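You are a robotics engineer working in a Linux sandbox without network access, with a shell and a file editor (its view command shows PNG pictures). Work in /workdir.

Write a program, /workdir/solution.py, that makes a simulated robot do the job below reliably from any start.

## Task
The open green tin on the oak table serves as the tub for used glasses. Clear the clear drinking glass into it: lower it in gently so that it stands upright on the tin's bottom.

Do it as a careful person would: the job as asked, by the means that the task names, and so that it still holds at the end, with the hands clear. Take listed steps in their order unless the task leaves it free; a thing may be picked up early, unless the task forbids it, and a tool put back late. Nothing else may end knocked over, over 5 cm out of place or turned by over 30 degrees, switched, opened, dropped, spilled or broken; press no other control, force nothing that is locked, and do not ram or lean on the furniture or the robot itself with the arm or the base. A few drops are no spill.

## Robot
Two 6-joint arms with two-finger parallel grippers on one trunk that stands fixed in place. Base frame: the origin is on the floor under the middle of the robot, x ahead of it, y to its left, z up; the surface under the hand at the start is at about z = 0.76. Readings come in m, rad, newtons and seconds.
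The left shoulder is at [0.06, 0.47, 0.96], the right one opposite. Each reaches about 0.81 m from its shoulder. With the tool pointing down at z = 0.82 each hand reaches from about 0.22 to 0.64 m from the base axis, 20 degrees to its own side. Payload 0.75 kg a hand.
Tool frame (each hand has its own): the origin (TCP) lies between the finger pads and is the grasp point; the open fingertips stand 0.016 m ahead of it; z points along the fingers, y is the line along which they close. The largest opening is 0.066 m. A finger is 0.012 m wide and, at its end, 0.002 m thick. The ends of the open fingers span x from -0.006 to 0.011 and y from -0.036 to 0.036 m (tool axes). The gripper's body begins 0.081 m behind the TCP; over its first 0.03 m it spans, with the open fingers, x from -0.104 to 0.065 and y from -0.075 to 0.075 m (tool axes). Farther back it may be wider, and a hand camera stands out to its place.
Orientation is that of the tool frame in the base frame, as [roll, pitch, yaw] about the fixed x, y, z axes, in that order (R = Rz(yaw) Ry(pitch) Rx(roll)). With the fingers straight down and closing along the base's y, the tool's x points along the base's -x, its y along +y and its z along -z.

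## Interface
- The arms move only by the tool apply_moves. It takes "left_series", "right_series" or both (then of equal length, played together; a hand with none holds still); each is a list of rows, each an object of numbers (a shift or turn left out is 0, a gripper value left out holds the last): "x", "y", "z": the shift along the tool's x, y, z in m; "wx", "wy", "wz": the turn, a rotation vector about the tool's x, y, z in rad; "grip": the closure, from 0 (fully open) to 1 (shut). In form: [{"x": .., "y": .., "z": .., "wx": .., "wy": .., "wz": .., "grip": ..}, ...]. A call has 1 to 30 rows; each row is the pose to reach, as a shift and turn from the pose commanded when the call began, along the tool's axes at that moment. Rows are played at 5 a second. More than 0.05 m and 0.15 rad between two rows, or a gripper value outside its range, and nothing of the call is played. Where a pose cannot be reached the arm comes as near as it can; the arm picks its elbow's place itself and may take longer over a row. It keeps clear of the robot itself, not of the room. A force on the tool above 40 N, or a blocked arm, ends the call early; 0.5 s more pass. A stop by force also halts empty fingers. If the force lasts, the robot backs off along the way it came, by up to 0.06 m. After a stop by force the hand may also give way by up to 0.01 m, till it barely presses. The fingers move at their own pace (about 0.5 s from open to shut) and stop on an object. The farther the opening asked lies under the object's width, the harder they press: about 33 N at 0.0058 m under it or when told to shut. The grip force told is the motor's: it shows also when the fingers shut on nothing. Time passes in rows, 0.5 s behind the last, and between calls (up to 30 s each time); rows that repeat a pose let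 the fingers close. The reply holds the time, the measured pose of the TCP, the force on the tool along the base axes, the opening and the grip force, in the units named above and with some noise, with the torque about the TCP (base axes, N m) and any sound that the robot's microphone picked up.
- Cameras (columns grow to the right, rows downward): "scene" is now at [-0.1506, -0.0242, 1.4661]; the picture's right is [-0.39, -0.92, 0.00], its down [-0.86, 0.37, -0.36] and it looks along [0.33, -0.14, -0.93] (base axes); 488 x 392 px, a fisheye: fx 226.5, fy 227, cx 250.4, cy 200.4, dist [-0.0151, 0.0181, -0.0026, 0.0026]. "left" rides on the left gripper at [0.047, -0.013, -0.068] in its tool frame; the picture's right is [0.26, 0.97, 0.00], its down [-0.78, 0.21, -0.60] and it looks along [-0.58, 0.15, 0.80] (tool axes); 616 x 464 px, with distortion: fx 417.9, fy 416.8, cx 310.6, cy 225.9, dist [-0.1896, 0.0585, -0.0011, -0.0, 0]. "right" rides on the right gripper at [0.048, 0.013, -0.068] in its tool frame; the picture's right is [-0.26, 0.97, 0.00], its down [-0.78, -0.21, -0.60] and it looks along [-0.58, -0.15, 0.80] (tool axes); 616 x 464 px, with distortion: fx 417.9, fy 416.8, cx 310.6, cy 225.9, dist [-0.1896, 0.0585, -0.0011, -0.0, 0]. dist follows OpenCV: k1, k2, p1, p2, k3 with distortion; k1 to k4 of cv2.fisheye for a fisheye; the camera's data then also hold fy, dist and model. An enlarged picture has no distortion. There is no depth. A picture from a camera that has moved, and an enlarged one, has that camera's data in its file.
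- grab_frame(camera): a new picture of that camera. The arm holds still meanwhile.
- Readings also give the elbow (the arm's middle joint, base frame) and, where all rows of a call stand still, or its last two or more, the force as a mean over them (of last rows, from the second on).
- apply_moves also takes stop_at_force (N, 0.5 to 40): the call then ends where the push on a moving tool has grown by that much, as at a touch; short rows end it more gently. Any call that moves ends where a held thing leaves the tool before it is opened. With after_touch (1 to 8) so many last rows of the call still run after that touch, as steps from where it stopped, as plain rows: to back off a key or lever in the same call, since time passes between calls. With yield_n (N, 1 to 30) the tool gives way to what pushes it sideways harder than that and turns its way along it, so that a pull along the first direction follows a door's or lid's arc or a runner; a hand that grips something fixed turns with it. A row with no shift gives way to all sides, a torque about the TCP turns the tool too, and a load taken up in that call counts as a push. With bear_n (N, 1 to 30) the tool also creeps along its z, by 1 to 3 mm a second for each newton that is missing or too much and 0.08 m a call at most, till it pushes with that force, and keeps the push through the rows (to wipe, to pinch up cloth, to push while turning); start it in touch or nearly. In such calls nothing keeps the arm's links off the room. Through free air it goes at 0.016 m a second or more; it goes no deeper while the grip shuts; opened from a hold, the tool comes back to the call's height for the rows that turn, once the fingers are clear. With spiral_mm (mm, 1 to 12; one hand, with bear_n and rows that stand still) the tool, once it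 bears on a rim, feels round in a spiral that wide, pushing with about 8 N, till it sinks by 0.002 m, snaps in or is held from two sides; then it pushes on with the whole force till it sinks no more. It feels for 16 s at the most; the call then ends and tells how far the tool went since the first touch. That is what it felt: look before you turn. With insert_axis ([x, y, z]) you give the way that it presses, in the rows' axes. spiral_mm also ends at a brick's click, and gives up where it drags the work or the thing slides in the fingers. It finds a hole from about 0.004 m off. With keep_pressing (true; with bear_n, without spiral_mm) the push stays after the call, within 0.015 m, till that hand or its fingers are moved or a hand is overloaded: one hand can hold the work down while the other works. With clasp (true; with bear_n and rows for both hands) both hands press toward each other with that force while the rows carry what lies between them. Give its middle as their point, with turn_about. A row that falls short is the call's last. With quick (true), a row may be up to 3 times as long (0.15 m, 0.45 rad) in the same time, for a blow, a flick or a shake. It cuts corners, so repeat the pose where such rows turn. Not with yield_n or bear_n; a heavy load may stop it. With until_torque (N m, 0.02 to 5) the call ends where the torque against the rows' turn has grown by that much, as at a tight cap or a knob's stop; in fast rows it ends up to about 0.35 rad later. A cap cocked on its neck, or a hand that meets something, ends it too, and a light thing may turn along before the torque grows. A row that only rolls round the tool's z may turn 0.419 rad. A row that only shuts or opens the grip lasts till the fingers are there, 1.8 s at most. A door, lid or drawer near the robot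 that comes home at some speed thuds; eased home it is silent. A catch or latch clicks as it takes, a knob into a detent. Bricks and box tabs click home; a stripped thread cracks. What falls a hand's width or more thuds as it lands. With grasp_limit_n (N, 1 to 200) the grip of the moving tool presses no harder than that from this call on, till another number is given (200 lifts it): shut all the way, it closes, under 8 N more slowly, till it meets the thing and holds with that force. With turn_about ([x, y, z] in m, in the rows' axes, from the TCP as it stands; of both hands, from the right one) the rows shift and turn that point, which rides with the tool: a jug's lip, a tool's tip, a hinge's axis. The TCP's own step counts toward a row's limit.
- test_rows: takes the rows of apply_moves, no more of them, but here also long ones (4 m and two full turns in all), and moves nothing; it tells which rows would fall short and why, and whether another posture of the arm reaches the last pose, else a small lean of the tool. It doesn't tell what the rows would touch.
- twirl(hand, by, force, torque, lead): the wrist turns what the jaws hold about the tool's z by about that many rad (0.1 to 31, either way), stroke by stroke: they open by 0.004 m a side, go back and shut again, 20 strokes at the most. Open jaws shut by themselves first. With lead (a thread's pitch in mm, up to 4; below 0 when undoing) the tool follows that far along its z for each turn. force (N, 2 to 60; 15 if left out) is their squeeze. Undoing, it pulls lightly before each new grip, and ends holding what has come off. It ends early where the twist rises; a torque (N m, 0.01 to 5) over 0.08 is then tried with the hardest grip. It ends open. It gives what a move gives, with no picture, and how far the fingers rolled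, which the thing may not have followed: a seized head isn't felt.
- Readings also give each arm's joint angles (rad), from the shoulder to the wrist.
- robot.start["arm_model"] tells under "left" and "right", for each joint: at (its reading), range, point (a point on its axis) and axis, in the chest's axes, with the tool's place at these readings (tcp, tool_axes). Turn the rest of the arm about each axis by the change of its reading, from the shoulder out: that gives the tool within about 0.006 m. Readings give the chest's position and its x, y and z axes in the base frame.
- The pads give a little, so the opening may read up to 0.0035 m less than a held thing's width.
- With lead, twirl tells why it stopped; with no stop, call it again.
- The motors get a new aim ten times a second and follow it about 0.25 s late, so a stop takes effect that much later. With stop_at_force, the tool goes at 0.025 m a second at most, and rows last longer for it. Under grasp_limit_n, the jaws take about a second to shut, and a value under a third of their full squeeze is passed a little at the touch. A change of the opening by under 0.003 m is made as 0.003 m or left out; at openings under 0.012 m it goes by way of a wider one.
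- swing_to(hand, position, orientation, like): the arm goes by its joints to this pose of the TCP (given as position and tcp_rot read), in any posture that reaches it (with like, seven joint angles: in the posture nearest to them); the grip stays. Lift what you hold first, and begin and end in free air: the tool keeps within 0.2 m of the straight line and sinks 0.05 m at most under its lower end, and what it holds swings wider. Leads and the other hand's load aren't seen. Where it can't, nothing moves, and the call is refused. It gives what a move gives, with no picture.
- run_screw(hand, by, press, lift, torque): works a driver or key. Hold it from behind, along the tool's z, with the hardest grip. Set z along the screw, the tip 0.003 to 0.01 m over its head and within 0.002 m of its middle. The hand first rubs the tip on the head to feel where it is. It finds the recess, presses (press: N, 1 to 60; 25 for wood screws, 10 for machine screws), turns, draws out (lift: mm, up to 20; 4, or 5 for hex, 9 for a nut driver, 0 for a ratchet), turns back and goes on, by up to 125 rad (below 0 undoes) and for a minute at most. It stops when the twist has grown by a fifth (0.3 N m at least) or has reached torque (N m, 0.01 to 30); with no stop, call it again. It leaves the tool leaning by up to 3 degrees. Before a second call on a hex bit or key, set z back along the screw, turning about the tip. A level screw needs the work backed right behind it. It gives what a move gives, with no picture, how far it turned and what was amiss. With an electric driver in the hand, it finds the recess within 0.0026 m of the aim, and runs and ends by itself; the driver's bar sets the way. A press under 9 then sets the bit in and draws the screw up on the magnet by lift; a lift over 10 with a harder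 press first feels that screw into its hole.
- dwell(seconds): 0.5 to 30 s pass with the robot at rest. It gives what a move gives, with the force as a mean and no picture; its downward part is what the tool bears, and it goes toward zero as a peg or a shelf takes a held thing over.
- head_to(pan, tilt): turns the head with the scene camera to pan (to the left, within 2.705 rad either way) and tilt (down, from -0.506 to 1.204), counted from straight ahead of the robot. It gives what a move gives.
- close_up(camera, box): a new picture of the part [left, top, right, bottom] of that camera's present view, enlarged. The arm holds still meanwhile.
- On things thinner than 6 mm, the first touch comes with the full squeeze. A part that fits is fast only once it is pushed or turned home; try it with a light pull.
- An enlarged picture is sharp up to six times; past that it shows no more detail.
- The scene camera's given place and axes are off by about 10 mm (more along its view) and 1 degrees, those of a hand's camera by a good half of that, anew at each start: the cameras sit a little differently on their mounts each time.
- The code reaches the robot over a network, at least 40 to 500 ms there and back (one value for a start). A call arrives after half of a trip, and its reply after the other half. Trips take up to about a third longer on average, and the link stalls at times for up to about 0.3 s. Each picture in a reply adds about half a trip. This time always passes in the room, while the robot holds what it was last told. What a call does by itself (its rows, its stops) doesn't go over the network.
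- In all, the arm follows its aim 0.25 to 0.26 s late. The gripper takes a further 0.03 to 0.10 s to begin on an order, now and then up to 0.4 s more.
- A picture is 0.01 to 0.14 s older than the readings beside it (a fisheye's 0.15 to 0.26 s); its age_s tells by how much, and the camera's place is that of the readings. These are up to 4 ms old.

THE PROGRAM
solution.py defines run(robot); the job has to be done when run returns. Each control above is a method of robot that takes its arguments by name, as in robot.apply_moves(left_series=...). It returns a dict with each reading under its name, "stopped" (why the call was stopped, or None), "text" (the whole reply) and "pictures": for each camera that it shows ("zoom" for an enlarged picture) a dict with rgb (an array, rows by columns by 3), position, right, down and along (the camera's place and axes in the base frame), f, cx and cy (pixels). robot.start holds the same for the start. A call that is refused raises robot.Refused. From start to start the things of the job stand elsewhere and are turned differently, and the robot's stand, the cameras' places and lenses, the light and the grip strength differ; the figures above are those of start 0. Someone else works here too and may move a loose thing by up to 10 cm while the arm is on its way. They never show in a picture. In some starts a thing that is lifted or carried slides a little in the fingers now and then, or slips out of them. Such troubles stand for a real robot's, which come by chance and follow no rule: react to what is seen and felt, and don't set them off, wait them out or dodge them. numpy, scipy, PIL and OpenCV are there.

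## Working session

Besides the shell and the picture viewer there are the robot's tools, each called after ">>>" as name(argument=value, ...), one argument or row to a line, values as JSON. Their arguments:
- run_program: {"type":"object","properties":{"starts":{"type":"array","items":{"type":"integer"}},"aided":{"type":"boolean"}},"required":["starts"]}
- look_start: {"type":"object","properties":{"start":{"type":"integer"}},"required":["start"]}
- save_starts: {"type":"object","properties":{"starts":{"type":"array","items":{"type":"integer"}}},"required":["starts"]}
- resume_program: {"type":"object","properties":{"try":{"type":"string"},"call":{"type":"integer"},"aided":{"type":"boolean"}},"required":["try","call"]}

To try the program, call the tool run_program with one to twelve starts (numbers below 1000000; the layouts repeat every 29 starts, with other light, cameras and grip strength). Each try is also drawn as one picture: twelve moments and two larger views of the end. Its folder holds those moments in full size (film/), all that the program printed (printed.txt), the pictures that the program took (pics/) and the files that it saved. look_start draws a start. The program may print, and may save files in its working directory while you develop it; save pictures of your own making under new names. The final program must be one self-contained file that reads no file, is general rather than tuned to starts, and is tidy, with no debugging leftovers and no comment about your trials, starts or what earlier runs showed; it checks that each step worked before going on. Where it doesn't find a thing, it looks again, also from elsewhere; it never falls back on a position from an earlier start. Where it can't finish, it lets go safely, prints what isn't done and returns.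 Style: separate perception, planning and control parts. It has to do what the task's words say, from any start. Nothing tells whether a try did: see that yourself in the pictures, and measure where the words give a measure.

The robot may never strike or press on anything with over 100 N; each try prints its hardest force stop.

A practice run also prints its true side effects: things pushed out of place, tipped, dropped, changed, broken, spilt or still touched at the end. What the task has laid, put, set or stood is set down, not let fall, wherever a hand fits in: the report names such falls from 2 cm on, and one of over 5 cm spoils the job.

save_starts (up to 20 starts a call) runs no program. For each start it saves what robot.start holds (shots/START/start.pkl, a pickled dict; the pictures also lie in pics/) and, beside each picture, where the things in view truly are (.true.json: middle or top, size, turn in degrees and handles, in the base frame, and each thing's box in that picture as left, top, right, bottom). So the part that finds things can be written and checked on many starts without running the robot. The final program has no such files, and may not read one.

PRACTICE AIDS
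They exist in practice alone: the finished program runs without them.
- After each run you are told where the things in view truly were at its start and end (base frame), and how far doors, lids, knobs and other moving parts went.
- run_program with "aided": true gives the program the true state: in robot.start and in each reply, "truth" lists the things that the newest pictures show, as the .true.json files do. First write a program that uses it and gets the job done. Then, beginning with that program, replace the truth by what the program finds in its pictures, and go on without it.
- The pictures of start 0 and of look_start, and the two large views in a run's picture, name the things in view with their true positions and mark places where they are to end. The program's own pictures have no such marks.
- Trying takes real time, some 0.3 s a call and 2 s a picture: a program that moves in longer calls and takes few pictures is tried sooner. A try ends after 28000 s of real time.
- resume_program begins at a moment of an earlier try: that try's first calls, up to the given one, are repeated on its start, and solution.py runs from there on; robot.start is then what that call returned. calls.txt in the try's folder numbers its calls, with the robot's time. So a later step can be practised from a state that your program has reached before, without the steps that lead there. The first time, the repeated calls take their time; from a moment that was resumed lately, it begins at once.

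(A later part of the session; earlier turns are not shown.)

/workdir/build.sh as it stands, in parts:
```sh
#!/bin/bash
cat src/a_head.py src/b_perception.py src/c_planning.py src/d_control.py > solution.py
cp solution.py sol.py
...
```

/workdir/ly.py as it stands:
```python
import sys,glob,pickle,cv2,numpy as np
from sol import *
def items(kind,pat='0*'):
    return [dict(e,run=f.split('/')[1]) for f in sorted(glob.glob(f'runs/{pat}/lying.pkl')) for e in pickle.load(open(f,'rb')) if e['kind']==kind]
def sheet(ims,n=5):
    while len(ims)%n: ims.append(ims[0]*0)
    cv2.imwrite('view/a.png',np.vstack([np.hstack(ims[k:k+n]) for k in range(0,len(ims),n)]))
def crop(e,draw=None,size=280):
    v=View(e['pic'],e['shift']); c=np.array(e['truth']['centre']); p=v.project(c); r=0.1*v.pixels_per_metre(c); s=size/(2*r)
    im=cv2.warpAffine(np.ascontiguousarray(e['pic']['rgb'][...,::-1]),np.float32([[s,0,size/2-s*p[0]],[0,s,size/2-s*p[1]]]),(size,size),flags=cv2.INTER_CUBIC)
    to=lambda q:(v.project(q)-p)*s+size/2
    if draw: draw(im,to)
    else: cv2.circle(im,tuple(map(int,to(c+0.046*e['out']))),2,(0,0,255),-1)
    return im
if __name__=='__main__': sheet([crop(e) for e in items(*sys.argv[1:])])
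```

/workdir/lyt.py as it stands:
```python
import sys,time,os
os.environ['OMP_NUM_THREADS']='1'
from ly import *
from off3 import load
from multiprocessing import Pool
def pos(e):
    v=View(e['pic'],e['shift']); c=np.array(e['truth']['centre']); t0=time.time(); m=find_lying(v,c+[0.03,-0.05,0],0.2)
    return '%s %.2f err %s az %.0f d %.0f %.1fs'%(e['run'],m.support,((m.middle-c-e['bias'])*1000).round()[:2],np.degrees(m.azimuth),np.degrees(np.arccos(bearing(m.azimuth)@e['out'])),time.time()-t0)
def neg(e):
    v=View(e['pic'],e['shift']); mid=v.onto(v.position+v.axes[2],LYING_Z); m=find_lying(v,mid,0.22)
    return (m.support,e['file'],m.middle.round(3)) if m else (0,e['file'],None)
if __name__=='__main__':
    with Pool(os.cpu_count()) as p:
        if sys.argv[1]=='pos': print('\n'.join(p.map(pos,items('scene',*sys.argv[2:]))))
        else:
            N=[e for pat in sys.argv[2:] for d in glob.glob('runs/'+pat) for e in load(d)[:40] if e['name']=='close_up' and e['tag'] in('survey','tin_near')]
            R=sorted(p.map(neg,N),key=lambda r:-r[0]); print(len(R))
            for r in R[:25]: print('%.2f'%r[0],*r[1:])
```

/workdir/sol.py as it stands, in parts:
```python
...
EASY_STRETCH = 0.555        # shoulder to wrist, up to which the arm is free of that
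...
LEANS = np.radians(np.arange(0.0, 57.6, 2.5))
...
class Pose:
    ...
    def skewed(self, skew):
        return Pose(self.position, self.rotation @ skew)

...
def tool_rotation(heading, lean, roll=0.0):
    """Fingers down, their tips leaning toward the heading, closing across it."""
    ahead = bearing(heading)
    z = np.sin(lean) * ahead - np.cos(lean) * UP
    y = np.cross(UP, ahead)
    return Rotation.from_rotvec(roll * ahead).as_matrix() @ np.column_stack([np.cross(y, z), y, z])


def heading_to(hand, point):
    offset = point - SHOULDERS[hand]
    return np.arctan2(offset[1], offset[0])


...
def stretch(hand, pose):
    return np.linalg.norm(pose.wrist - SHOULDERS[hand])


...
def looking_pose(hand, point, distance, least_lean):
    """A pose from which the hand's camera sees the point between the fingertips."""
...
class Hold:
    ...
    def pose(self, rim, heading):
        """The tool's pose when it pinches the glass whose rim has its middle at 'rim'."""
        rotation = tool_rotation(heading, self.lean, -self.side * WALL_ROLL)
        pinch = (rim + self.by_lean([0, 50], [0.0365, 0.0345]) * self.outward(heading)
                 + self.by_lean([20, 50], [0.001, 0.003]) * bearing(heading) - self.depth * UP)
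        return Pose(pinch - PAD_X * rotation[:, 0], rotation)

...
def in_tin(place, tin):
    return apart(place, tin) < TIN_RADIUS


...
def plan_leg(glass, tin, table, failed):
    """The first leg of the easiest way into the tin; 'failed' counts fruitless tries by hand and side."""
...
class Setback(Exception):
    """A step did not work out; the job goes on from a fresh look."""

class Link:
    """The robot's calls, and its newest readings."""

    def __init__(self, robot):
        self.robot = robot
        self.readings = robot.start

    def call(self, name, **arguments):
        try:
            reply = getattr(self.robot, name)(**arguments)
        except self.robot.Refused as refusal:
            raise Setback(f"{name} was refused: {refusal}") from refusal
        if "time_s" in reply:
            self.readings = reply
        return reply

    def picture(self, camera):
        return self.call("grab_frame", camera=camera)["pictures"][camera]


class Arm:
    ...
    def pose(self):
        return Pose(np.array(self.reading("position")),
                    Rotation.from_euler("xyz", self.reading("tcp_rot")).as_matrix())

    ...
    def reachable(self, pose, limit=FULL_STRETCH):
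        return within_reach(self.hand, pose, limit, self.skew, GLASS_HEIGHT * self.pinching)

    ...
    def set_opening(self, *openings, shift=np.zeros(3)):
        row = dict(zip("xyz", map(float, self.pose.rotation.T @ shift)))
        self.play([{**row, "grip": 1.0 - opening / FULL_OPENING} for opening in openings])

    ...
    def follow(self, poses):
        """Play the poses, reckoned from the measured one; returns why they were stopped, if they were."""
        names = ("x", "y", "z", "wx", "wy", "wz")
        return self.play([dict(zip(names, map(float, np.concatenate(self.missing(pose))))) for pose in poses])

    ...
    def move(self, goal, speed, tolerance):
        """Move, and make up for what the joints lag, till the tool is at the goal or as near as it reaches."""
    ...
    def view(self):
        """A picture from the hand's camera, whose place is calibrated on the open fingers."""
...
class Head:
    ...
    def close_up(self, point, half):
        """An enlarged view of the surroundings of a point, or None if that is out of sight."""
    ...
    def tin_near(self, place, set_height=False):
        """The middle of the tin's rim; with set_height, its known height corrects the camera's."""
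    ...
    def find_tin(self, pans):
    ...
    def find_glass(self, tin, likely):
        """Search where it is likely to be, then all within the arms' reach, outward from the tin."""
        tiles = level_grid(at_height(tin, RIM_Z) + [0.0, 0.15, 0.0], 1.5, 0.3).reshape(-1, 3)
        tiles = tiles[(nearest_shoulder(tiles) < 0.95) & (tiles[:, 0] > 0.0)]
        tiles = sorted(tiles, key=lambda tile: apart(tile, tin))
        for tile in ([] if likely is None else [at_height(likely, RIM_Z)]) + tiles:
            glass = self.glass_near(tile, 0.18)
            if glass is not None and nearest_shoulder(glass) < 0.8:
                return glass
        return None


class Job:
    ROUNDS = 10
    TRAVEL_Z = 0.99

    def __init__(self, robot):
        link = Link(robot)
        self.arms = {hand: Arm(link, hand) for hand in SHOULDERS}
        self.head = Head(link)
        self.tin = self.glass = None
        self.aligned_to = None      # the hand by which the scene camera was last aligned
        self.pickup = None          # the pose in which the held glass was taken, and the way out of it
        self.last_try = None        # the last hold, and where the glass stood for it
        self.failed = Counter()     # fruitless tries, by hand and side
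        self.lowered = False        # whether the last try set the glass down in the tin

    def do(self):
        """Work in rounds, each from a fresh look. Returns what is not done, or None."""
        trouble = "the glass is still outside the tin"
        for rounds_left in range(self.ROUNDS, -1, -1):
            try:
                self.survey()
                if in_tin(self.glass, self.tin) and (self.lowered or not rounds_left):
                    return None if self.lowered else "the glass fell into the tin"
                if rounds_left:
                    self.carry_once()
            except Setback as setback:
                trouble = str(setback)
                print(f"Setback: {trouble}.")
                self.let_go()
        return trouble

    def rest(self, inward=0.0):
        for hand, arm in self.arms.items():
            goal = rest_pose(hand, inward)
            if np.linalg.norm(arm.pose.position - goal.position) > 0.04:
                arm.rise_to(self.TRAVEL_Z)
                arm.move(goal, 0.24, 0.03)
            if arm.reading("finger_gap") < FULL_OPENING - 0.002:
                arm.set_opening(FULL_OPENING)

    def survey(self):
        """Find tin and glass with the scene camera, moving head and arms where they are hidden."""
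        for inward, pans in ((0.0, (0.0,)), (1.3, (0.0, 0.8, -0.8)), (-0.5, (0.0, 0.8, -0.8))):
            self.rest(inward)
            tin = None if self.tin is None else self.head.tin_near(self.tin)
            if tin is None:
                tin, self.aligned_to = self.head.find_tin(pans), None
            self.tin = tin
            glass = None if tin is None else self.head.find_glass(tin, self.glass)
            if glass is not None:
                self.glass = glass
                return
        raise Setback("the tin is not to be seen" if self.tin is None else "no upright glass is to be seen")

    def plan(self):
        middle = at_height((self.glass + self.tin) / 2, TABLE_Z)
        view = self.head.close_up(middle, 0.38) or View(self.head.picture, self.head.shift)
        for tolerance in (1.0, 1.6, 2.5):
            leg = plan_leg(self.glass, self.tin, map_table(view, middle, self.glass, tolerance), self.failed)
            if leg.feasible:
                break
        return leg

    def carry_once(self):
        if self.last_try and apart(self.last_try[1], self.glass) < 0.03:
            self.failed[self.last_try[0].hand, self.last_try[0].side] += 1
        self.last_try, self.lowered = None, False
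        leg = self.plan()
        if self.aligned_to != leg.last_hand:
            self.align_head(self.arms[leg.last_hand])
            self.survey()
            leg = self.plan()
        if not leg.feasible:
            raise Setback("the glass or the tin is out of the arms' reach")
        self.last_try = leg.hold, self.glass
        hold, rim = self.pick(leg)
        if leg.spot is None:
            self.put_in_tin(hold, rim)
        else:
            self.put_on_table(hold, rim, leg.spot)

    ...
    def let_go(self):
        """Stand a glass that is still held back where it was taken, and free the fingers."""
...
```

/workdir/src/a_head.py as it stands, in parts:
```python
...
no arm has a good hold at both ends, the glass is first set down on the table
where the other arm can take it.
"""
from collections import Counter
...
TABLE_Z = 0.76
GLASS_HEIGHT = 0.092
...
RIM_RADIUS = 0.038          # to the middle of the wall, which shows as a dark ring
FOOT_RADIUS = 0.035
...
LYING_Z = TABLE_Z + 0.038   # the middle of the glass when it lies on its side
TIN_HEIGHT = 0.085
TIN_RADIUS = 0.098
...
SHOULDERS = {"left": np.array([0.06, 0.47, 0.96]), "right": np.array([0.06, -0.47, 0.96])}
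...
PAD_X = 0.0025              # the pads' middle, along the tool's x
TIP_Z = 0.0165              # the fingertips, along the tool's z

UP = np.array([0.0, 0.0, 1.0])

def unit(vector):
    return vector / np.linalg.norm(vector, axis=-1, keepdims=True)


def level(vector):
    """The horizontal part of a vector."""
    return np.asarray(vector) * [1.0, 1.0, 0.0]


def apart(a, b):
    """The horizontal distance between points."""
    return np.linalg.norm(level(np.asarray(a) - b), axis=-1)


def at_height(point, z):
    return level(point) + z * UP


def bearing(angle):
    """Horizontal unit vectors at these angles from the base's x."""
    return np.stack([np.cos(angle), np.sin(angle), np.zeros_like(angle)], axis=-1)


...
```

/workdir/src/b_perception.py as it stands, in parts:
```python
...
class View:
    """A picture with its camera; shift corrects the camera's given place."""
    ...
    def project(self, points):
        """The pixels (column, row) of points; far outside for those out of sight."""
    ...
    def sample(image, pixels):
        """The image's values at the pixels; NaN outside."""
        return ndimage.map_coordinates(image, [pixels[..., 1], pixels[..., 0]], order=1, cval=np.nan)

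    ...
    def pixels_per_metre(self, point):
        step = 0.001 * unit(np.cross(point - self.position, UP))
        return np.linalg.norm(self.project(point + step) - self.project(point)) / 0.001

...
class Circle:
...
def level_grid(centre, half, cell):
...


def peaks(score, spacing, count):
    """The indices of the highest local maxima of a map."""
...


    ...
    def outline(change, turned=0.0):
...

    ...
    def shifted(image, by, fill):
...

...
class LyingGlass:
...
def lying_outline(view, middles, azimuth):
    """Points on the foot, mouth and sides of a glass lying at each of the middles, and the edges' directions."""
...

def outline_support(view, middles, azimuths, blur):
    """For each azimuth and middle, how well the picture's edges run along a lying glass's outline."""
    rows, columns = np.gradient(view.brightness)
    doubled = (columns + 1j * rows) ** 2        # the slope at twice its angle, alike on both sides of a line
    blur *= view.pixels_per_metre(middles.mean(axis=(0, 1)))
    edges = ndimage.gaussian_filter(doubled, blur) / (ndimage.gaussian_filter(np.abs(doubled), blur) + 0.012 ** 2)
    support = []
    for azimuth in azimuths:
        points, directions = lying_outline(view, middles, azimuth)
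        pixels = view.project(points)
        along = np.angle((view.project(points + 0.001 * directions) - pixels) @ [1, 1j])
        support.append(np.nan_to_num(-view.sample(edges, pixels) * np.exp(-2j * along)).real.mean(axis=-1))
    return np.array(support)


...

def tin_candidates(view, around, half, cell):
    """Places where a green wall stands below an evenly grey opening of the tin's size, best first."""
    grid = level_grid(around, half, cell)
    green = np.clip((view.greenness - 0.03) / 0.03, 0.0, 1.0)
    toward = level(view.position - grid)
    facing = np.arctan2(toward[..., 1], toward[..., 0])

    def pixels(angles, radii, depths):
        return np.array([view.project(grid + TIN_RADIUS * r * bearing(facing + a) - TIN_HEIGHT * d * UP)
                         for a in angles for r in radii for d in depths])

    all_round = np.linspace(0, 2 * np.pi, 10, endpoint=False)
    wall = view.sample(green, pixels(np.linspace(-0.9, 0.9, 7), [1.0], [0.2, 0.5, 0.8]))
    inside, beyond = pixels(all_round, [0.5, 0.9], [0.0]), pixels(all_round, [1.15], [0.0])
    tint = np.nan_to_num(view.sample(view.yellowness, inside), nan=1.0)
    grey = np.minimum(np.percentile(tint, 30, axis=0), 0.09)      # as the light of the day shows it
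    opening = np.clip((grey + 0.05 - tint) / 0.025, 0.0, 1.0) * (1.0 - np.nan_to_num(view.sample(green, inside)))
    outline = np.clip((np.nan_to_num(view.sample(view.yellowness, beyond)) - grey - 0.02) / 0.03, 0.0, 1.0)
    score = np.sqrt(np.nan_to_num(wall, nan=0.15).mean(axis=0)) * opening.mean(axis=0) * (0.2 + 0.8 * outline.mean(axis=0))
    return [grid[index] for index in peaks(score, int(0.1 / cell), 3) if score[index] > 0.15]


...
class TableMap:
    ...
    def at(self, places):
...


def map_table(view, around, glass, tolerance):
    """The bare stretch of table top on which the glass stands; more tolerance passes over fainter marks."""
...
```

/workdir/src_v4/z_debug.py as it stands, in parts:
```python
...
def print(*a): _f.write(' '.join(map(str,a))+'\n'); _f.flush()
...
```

View /workdir/view/a.png

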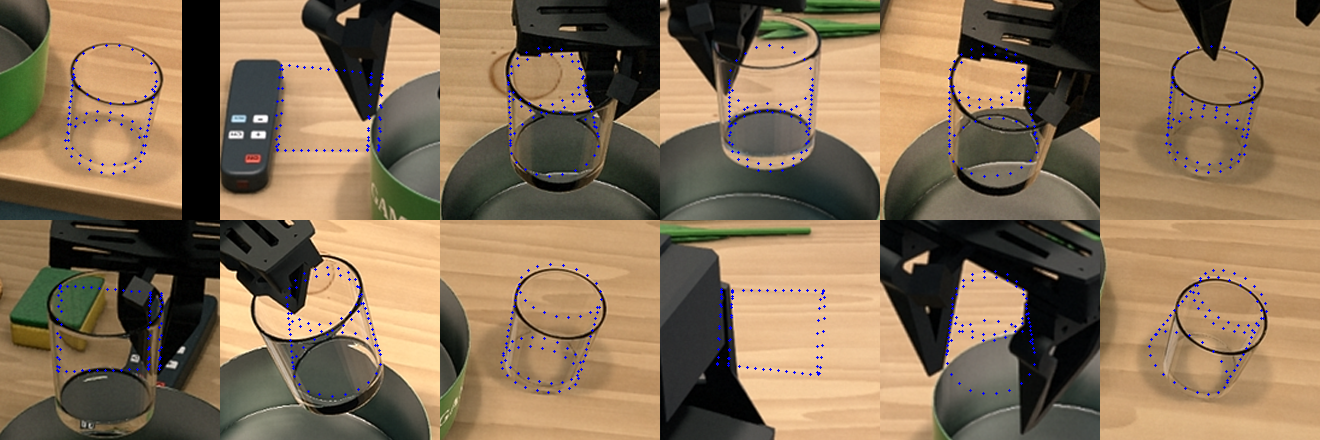

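```bash
cd /workdir; python3 - <<'E'
s=open('src/b_perception.py').read()
a=s.index('def outline_support('); b=s.index('def tin_candidates(')
s=s[:a]+'''def edges_on_oak(view, scale, blur):
    """The slope of edges with oak on both sides, at twice its angle, so that a line's two flanks agree."""
    rows, columns = np.gradient(view.brightness)
    doubled = (columns + 1j * rows) ** 2
    strength = ndimage.gaussian_filter(np.abs(doubled), blur * scale) + 0.012 ** 2
    tint = cv2.GaussianBlur(view.yellowness, (0, 0), 1.5)
    oak = ndimage.maximum_filter(tint > max(0.65 * np.percentile(tint, 75), 0.05), int(0.012 * scale))
    return ndimage.gaussian_filter(doubled, blur * scale) / strength * ndimage.minimum_filter(oak, int(0.024 * scale))


def outline_support(view, edges, middles, azimuth):
    """For each middle, how well the edges run along the outline of a glass lying there."""
    points, directions = lying_outline(view, middles, azimuth)
    pixels = view.project(points)
    along = np.angle((view.project(points + 0.001 * directions) - pixels) @ [1, 1j])
    return np.nan_to_num(-view.sample(edges, pixels) * np.exp(-2j * along)).real.mean(axis=-1)


def find_lying(view, around, half):
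    """The matches near 'around' for the glass on its side."""
    grid, azimuths = level_grid(at_height(around, LYING_Z), half, 0.008), np.radians(np.arange(0, 360, 15))
    rough, sharp = (edges_on_oak(view, view.pixels_per_metre(around), blur) for blur in (0.003, 0.0012))
    for index in peaks(np.array([outline_support(view, rough, grid, azimuth) for azimuth in azimuths]), 3, 8):
        middle, azimuth = grid[index[1:]], azimuths[index[0]]
        for cell in (0.003, 0.0012):
            near, turns = level_grid(middle, 2 * cell, cell), azimuth + 25.0 * cell * np.arange(-2, 3)
            support = np.array([outline_support(view, sharp, near, turn) for turn in turns])
            best = np.unravel_index(support.argmax(), support.shape)
            middle, azimuth = near[best[1:]], turns[best[0]]
        if support.max() > 0.35:
            yield LyingGlass(middle, azimuth, support.max())


'''+s[b:]
open('src/b_perception.py','w').write(s)
s=open('lyt.py').read()
s=s.replace("def pos(e):","_fl=find_lying\ndef find_lying(*a): return max(_fl(*a),key=lambda m:m.support,default=None)\ndef pos(e):")
s=s.replace("m=find_lying(v,c+[0.03,-0.05,0],0.2)","m=find_lying(v,c+[0.03,-0.05,0],0.2) if e['kind']=='scene' else find_lying(v,c,0.04)\n    if m is None: return 'None'").replace("e['bias']","e.get('bias',0)").replace("items('scene',*sys.argv[2:])","items(*sys.argv[2:])")
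open('lyt.py','w').write(s)
E
./build.sh dev; paste <(python3 lyt.py pos scene) <(python3 lyt.py pos far | cut -d' ' -f2-); time python3 lyt.py neg '025_*' | head -22; python3 ly.py far
```

```text
built
028_start11 0.69 err [-1. -1.] az 217 d 4 3.3s	0.75 err [ 6. -1.] az 225 d 4 0.5s
028_start11 0.56 err [ 2. -1.] az 267 d 2 2.7s	0.52 err [ 7. -1.] az 274 d 5 0.6s
028_start13 0.67 err [ 1. -6.] az 234 d 1 1.7s	0.78 err [-4. 12.] az 234 d 1 0.5s
028_start13 0.69 err [ 3. -3.] az 12 d 17 3.2s	0.57 err [ 0. 12.] az 12 d 17 0.5s
028_start13 0.58 err [ 2. -4.] az 295 d 4 2.7s	0.50 err [2. 9.] az 289 d 2 0.6s
028_start13 0.42 err [-1. -1.] az 69 d 2 1.8s	0.60 err [-3. 13.] az 71 d 0 0.5s
028_start13 0.71 err [-2. -6.] az 206 d 16 1.5s	0.82 err [-4. 12.] az 207 d 15 0.4s
028_start13 0.67 err [ 2. -4.] az -10 d 6 1.5s	0.61 err [ 2. 11.] az 348 d 4 0.6s
028_start13 0.79 err [-2. -1.] az 135 d 19 1.4s	0.54 err [-7. 13.] az 135 d 19 0.6s
028_start20 0.61 err [-6.  1.] az 296 d 32 1.7s	0.57 err [-5. -1.] az 291 d 37 0.6s
028_start20 0.71 err [-6.  1.] az 313 d 6 1.7s	0.52 err [-4. -1.] az 309 d 2 0.6s
028_start20 0.50 err [-6.  1.] az 276 d 4 1.4s	0.57 err [-5. -2.] az 270 d 2 0.4s
028_start20 0.75 err [-5.  1.] az 326 d 51 1.4s	0.56 err [-4. -2.] az 322 d 55 0.5s
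028_start20 0.67 err [-8.  3.] az 298 d 1 1.5s	0.52 err [-3.  0.] az 294 d 5 0.5s
028_start20 0.55 err [-12.   4.] az 71 d 7 1.5s	0.59 err [-5. -1.] az 72 d 6 0.6s
028_start20 0.70 err [-7.  2.] az -7 d 2 1.6s	0.63 err [-3.  0.] az 349 d 2 0.5s
028_start7 0.69 err [ 4. -2.] az 312 d 0 1.5s	0.53 err [11. -2.] az 312 d 0 0.6s
028_start7 0.50 err [ 6. -6.] az 244 d 17 1.4s	0.76 err [ 9. -2.] az 244 d 17 0.6s
028_start7 0.75 err [ 4. -1.] az 11 d 17 1.4s	0.62 err [ 8. -1.] az 7 d 13 0.4s
028_start7 0.57 err [ 3. -3.] az 264 d 2 1.4s	0.62 err [10. -1.] az 261 d 1 0.3s
028_start7 0.61 err [ 1. -1.] az 39 d 1 1.5s	0.65 err [8. 1.] az 36 d 4 0.5s
141
0.67 runs/025_start205/pics/087_zoom.png [0.635 0.038 0.798]
0.66 runs/025_start205/pics/088_zoom.png [0.634 0.038 0.798]
0.50 runs/025_start228/pics/017_zoom.png [ 0.303 -0.212  0.798]
0.50 runs/025_start229/pics/026_zoom.png [ 0.481 -0.647  0.798]
0.48 runs/025_start228/pics/009_zoom.png [ 0.326 -0.202  0.798]
0.48 runs/025_start224/pics/030_zoom.png [ 0.334 -0.132  0.798]
0.48 runs/025_start224/pics/017_zoom.png [ 0.425 -0.103  0.798]
0.48 runs/025_start224/pics/008_zoom.png [ 0.406 -0.13   0.798]
0.47 runs/025_start224/pics/016_zoom.png [ 0.425 -0.103  0.798]
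0.47 runs/025_start224/pics/009_zoom.png [ 0.396 -0.128  0.798]
0.46 runs/025_start224/pics/013_zoom.png [ 0.398 -0.128  0.798]
0.46 runs/025_start214/pics/009_zoom.png [ 0.456 -0.086  0.798]
0.46 runs/025_start214/pics/018_zoom.png [ 0.446 -0.078  0.798]
0.43 runs/025_start214/pics/016_zoom.png [ 0.445 -0.078  0.798]
0.43 runs/025_start224/pics/029_zoom.png [ 0.334 -0.132  0.798]
0.41 runs/025_start214/pics/008_zoom.png [ 0.457 -0.086  0.798]
0.40 runs/025_start227/pics/039_zoom.png [0.735 0.785 0.798]
0.39 runs/025_start214/pics/035_zoom.png [ 0.49  -0.076  0.798]
0.37 runs/025_start231/pics/017_zoom.png [ 0.341 -0.075  0.798]
0.36 runs/025_start206/pics/038_zoom.png [0.583 0.158 0.798]
0.36 runs/025_start231/pics/009_zoom.png [ 0.336 -0.069  0.798]
real	2m8.409s
user	3m35.486s
sys	0m28.920s
```

View /workdir/view/a.png

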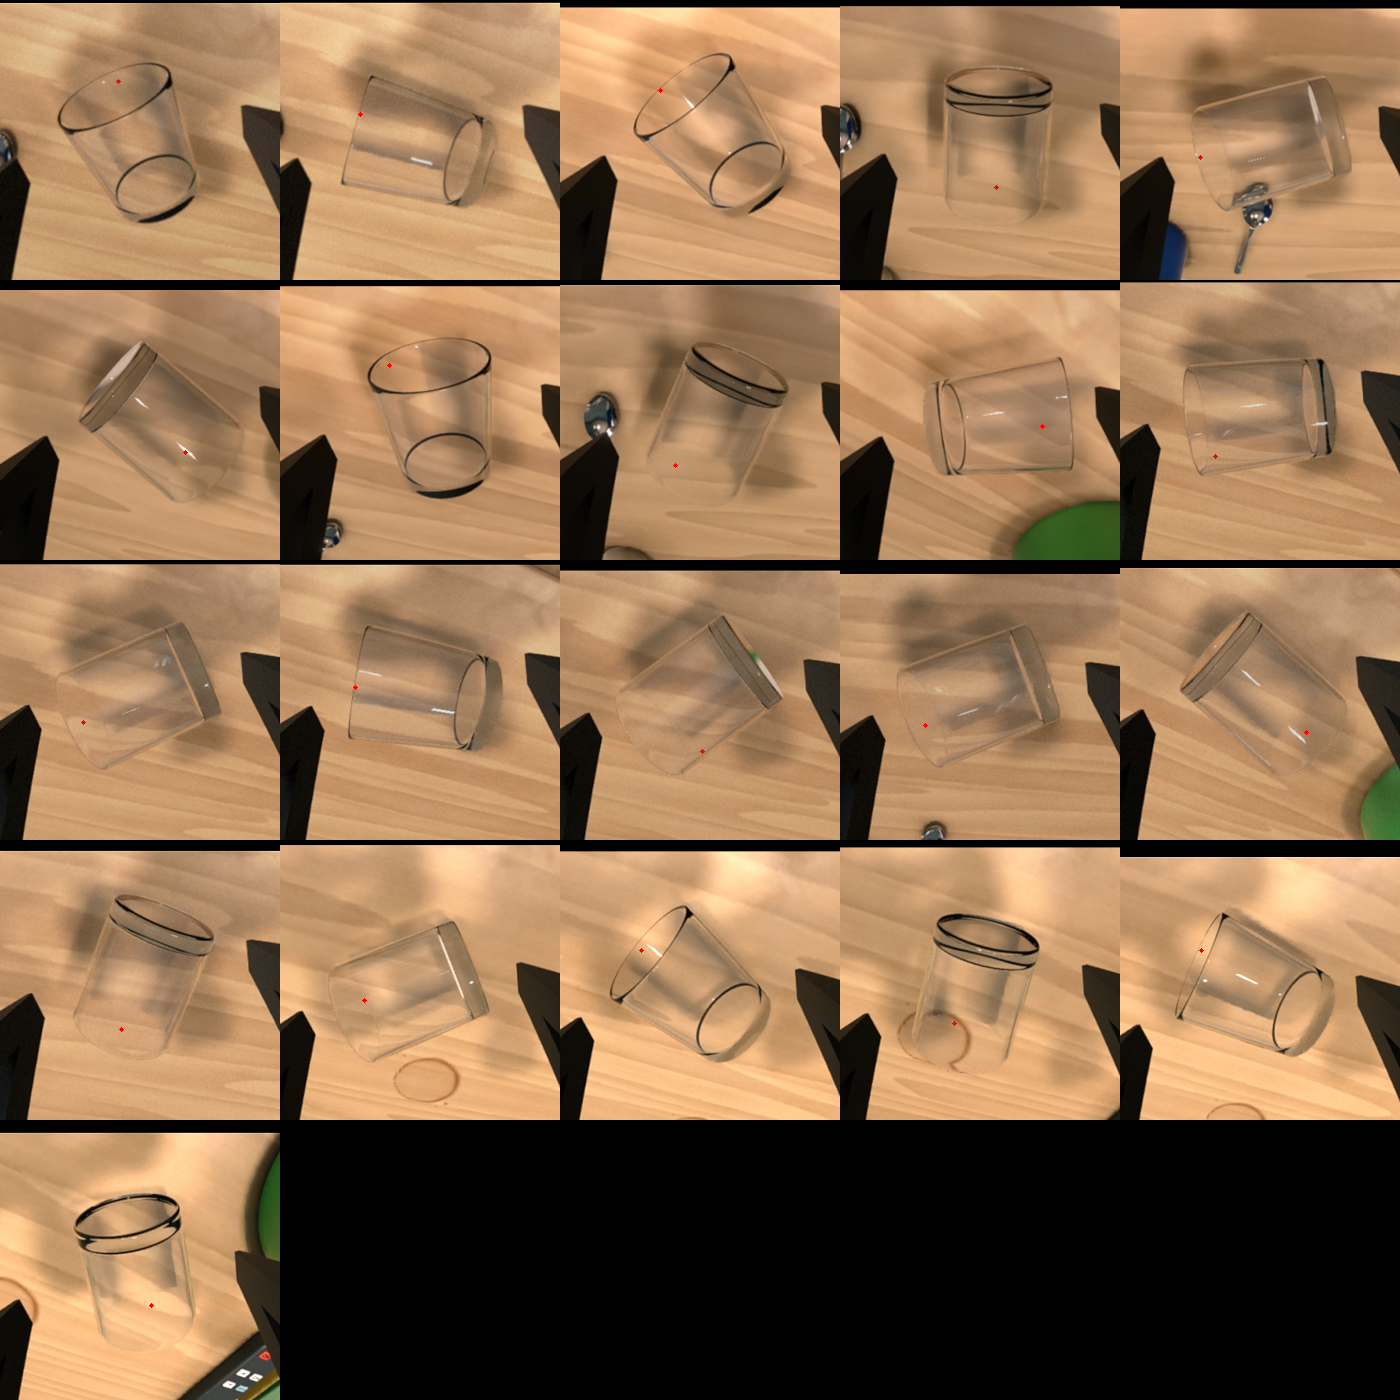

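```bash
cd /workdir; python3 - <<'E'
s=open('src/b_perception.py').read()
s=s.replace('''    """The matches near 'around' for the glass on its side."""''','''    """The best match near 'around' for the glass on its side, or None."""''')
s=s.replace('''for blur in (0.003, 0.0012))
    for index''','''for blur in (0.003, 0.0012))
    matches = []
    for index''')
s=s.replace('''        if support.max() > 0.35:
            yield LyingGlass(middle, azimuth, support.max())
''','''        if support.max() > 0.37:
            matches.append(LyingGlass(middle, azimuth, support.max()))
    return max(matches, key=lambda match: match.support, default=None)
''')
s=s.replace('''    score = np.sqrt(np.nan_to_num(wall, nan=0.15).mean(axis=0)) * opening.mean(axis=0) * (0.2 + 0.8 * outline.mean(axis=0))
''','''    score = np.sqrt(np.nan_to_num(wall, nan=0.15).mean(axis=0)) * opening.mean(axis=0)
    score *= 0.2 + 0.8 * outline.mean(axis=0)
''')
open('src/b_perception.py','w').write(s)

s=open('src/a_head.py').read()
s=s.replace('''where the other arm can take it.
''','''where the other arm can take it. A glass that has slipped and lies on its side
is tipped back onto its foot.
''')
s=s.replace('''TIP_Z = 0.0165              # the fingertips, along the tool's z
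''','''TIP_Z = 0.0165              # the fingertips, along the tool's z
GRIPPER_BODY = np.array([[x, y, -0.081] for x in (-0.104, 0.065) for y in (-0.075, 0.075)])     # its front corners
''')
open('src/a_head.py','w').write(s)

s=open('src/c_planning.py').read().rstrip('\n')+'\n'
s+='''

def righting_track(lying, table):
    """Where the fingers go to tip a lying glass onto its foot by the top of its mouth.

    Where it would have no room to stand, they slide it along by its foot instead; None if neither can be done.
    """
    out = bearing(lying.azimuth)
    foot = at_height(lying.middle - GLASS_HEIGHT / 2 * out, TABLE_Z)
    if table.at(np.array([foot - 0.055 * out]))[0] > 0.0:
        lip = GLASS_HEIGHT + 1j * (FOOT_RADIUS + RIM_RADIUS)
        turns = np.linspace(0.0, 1.05, 11)[:, None]
        swung = lip * np.exp(1j * turns)
        arc = foot + (swung.real - 0.003 - 0.012 * turns) * out + swung.imag * UP       # pressing on the lip
        return np.vstack([arc[0] + np.outer([0.03, 0.015], out), arc, arc[-1] - 0.02 * out + 0.012 * UP])
    if table.at(np.array([lying.middle + 0.07 * out]))[0] > 0.0:
        return foot + 0.055 * UP + np.outer(np.linspace(-0.03, 0.06, 8), out)
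    return None


def plan_push(track, tin):
    """The hand and its poses for a push along a track, the fingers hooking as far as reach allows; or None."""
    way, options = unit(level(track[-1] - track[0])), []
    for hand in SHOULDERS:
        ahead = bearing(heading_to(hand, track[0]))
        facing = way if way @ ahead > -0.2 else -way
        hooked = tool_rotation(np.arctan2(facing[1], facing[0]), np.radians(15.0) * (facing @ way))
        for lean in LEANS:
            rotation = Rotation.from_rotvec(lean * np.cross(ahead, UP)).as_matrix() @ hooked
            poses = [Pose(point - rotation @ [PAD_X, 0.0, -0.006], rotation) for point in track]
            parts = poses[0].position + np.vstack([GRIPPER_BODY, [PAD_X, 0.0, TIP_Z]]) @ rotation.T
            ground = TABLE_Z + TIN_HEIGHT * (apart(parts, tin) < TIN_RADIUS + 0.02)
            if max(stretch(hand, pose) for pose in poses) < EASY_STRETCH + 0.005 and all(parts[:, 2] > ground + 0.012):
                options.append((lean - rotation[:, 2] @ way, hand, poses))
    return min(options, key=lambda option: option[0])[1:] if options else None


'''
open('src/c_planning.py','w').write(s)

s=open('src/d_control.py').read()
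s=s.replace('''class Link:''','''class Unseen(Setback):
    """A full search has not shown the tin or the glass."""


class Link:''',1)
s=s.replace('''                return glass
        return None


class Job:
    ROUNDS = 10
    TRAVEL_Z = 0.99
''','''                return glass
        return None

    def find_lying(self, likely):
        """The glass on its side, somewhere round the place where it last stood."""
        tiles = level_grid(at_height(likely, LYING_Z), 0.26, 0.26).reshape(-1, 3)
        views = ((self.close_up(tile, 0.24), tile) for tile in tiles)
        matches = (find_lying(view, tile, 0.14) for view, tile in views if view)
        return max(filter(None, matches), key=lambda match: match.support, default=None)


class Job:
    ROUNDS = 12
    TRAVEL_Z = 0.99
    RESTS = (0.0, -0.5, 1.3)        # how far the idle arms turn inward, each leaving other parts in view
''')
s=s.replace('''        self.tin = self.glass = None
''','''        self.tin = self.glass = self.table = None
''')
a=s.index('    def do(self):'); b=s.index('    def rest(self')
s=s[:a]+'''    def do(self):
        """Work in rounds, each from a fresh look. Returns what is not done, or None."""
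        trouble = "the glass is still outside the tin"
        for rounds_left in range(self.ROUNDS, -1, -1):
            try:
                if not self.survey():
                    self.right_glass()
                elif in_tin(self.glass, self.tin) and (self.lowered or not rounds_left):
                    return None if self.lowered else "the glass fell into the tin"
                elif rounds_left:
                    self.carry_once()
            except Setback as setback:
                print(f"Setback: {setback}.")
                self.let_go()
                if isinstance(setback, Unseen) and isinstance(trouble, Unseen):
                    break
                trouble = setback
        return str(trouble)

'''+s[b:]
a=s.index('    def survey(self):'); b=s.index('    def carry_once(self')
s=s[:a]+'''    def survey(self):
        """Look for tin and glass, moving head and arms where they are hidden; tells whether the glass stands."""
        for inward in self.RESTS:
            self.rest(inward)
            tin = None if self.tin is None else self.head.tin_near(self.tin)
            if tin is None:
                tin, self.aligned_to = self.head.find_tin((0.0, 0.8, -0.8) if inward else (0.0,)), None
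            self.tin = tin
            glass = None if tin is None else self.head.find_glass(tin, self.glass)
            if glass is not None:
                self.glass = glass
                return True
        return False

    def right_glass(self):
        """Find the glass on its side, with the scene camera and then a hand, and push it."""
        if self.tin is None or self.table is None:
            raise Unseen("the tin is not to be seen" if self.tin is None else "the glass is not to be seen")
        for inward in self.RESTS:
            self.rest(inward)
            lying = self.head.find_lying(self.glass)
            if lying:
                break
        else:
            raise Unseen("the glass is not to be seen")
        print("The glass lies on its side.")
        track = righting_track(lying, self.table)
        push = None if track is None else plan_push(track, self.tin)
        if push is None:
            raise Unseen("the glass lies where it cannot be stood up")
        arm, poses = self.arms[push[0]], push[1]
        self.rest()
        arm.move(looking_pose(arm.hand, lying.middle, 0.23, 0.0), 0.24, 0.02)
        seen = find_lying(arm.view(), lying.middle, 0.03)
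        if seen is None or apart(seen.middle, lying.middle) > 0.03 or np.cos(seen.azimuth - lying.azimuth) < 0.9:
            raise Setback("the hand does not see the glass lying there")
        arm.move(arm.reachable(poses[0].shifted(0.08 * UP), EASY_STRETCH), 0.12, 0.012)
        arm.set_opening(0.028)
        arm.move(poses[0].shifted(-0.008 * UP), 0.08, 0.006)
        arm.move(poses[0], 0.05, 0.004)         # from below, to take up the shoulder's slack
        arm.follow([pose.skewed(arm.skew) for pose in poses[1:]])
        self.glass, self.last_try = lying.middle, None

    def plan(self):
        middle = at_height((self.glass + self.tin) / 2, TABLE_Z)
        view = self.head.close_up(middle, 0.38) or View(self.head.picture, self.head.shift)
        for tolerance in (1.0, 1.6, 2.5):
            self.table = map_table(view, middle, self.glass, tolerance)
            leg = plan_leg(self.glass, self.tin, self.table, self.failed)
            if leg.feasible:
                break
        return leg

'''+s[b:]
s=s.replace('''            self.survey()
            leg = self.plan()''','''            if not self.survey():
                return
            leg = self.plan()''')
open('src/d_control.py','w').write(s)
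E
./build.sh dev; awk 'length>120{print FILENAME": "FNR}' sol.py; wc -l sol.py
```

```text
built
1228 sol.py
```

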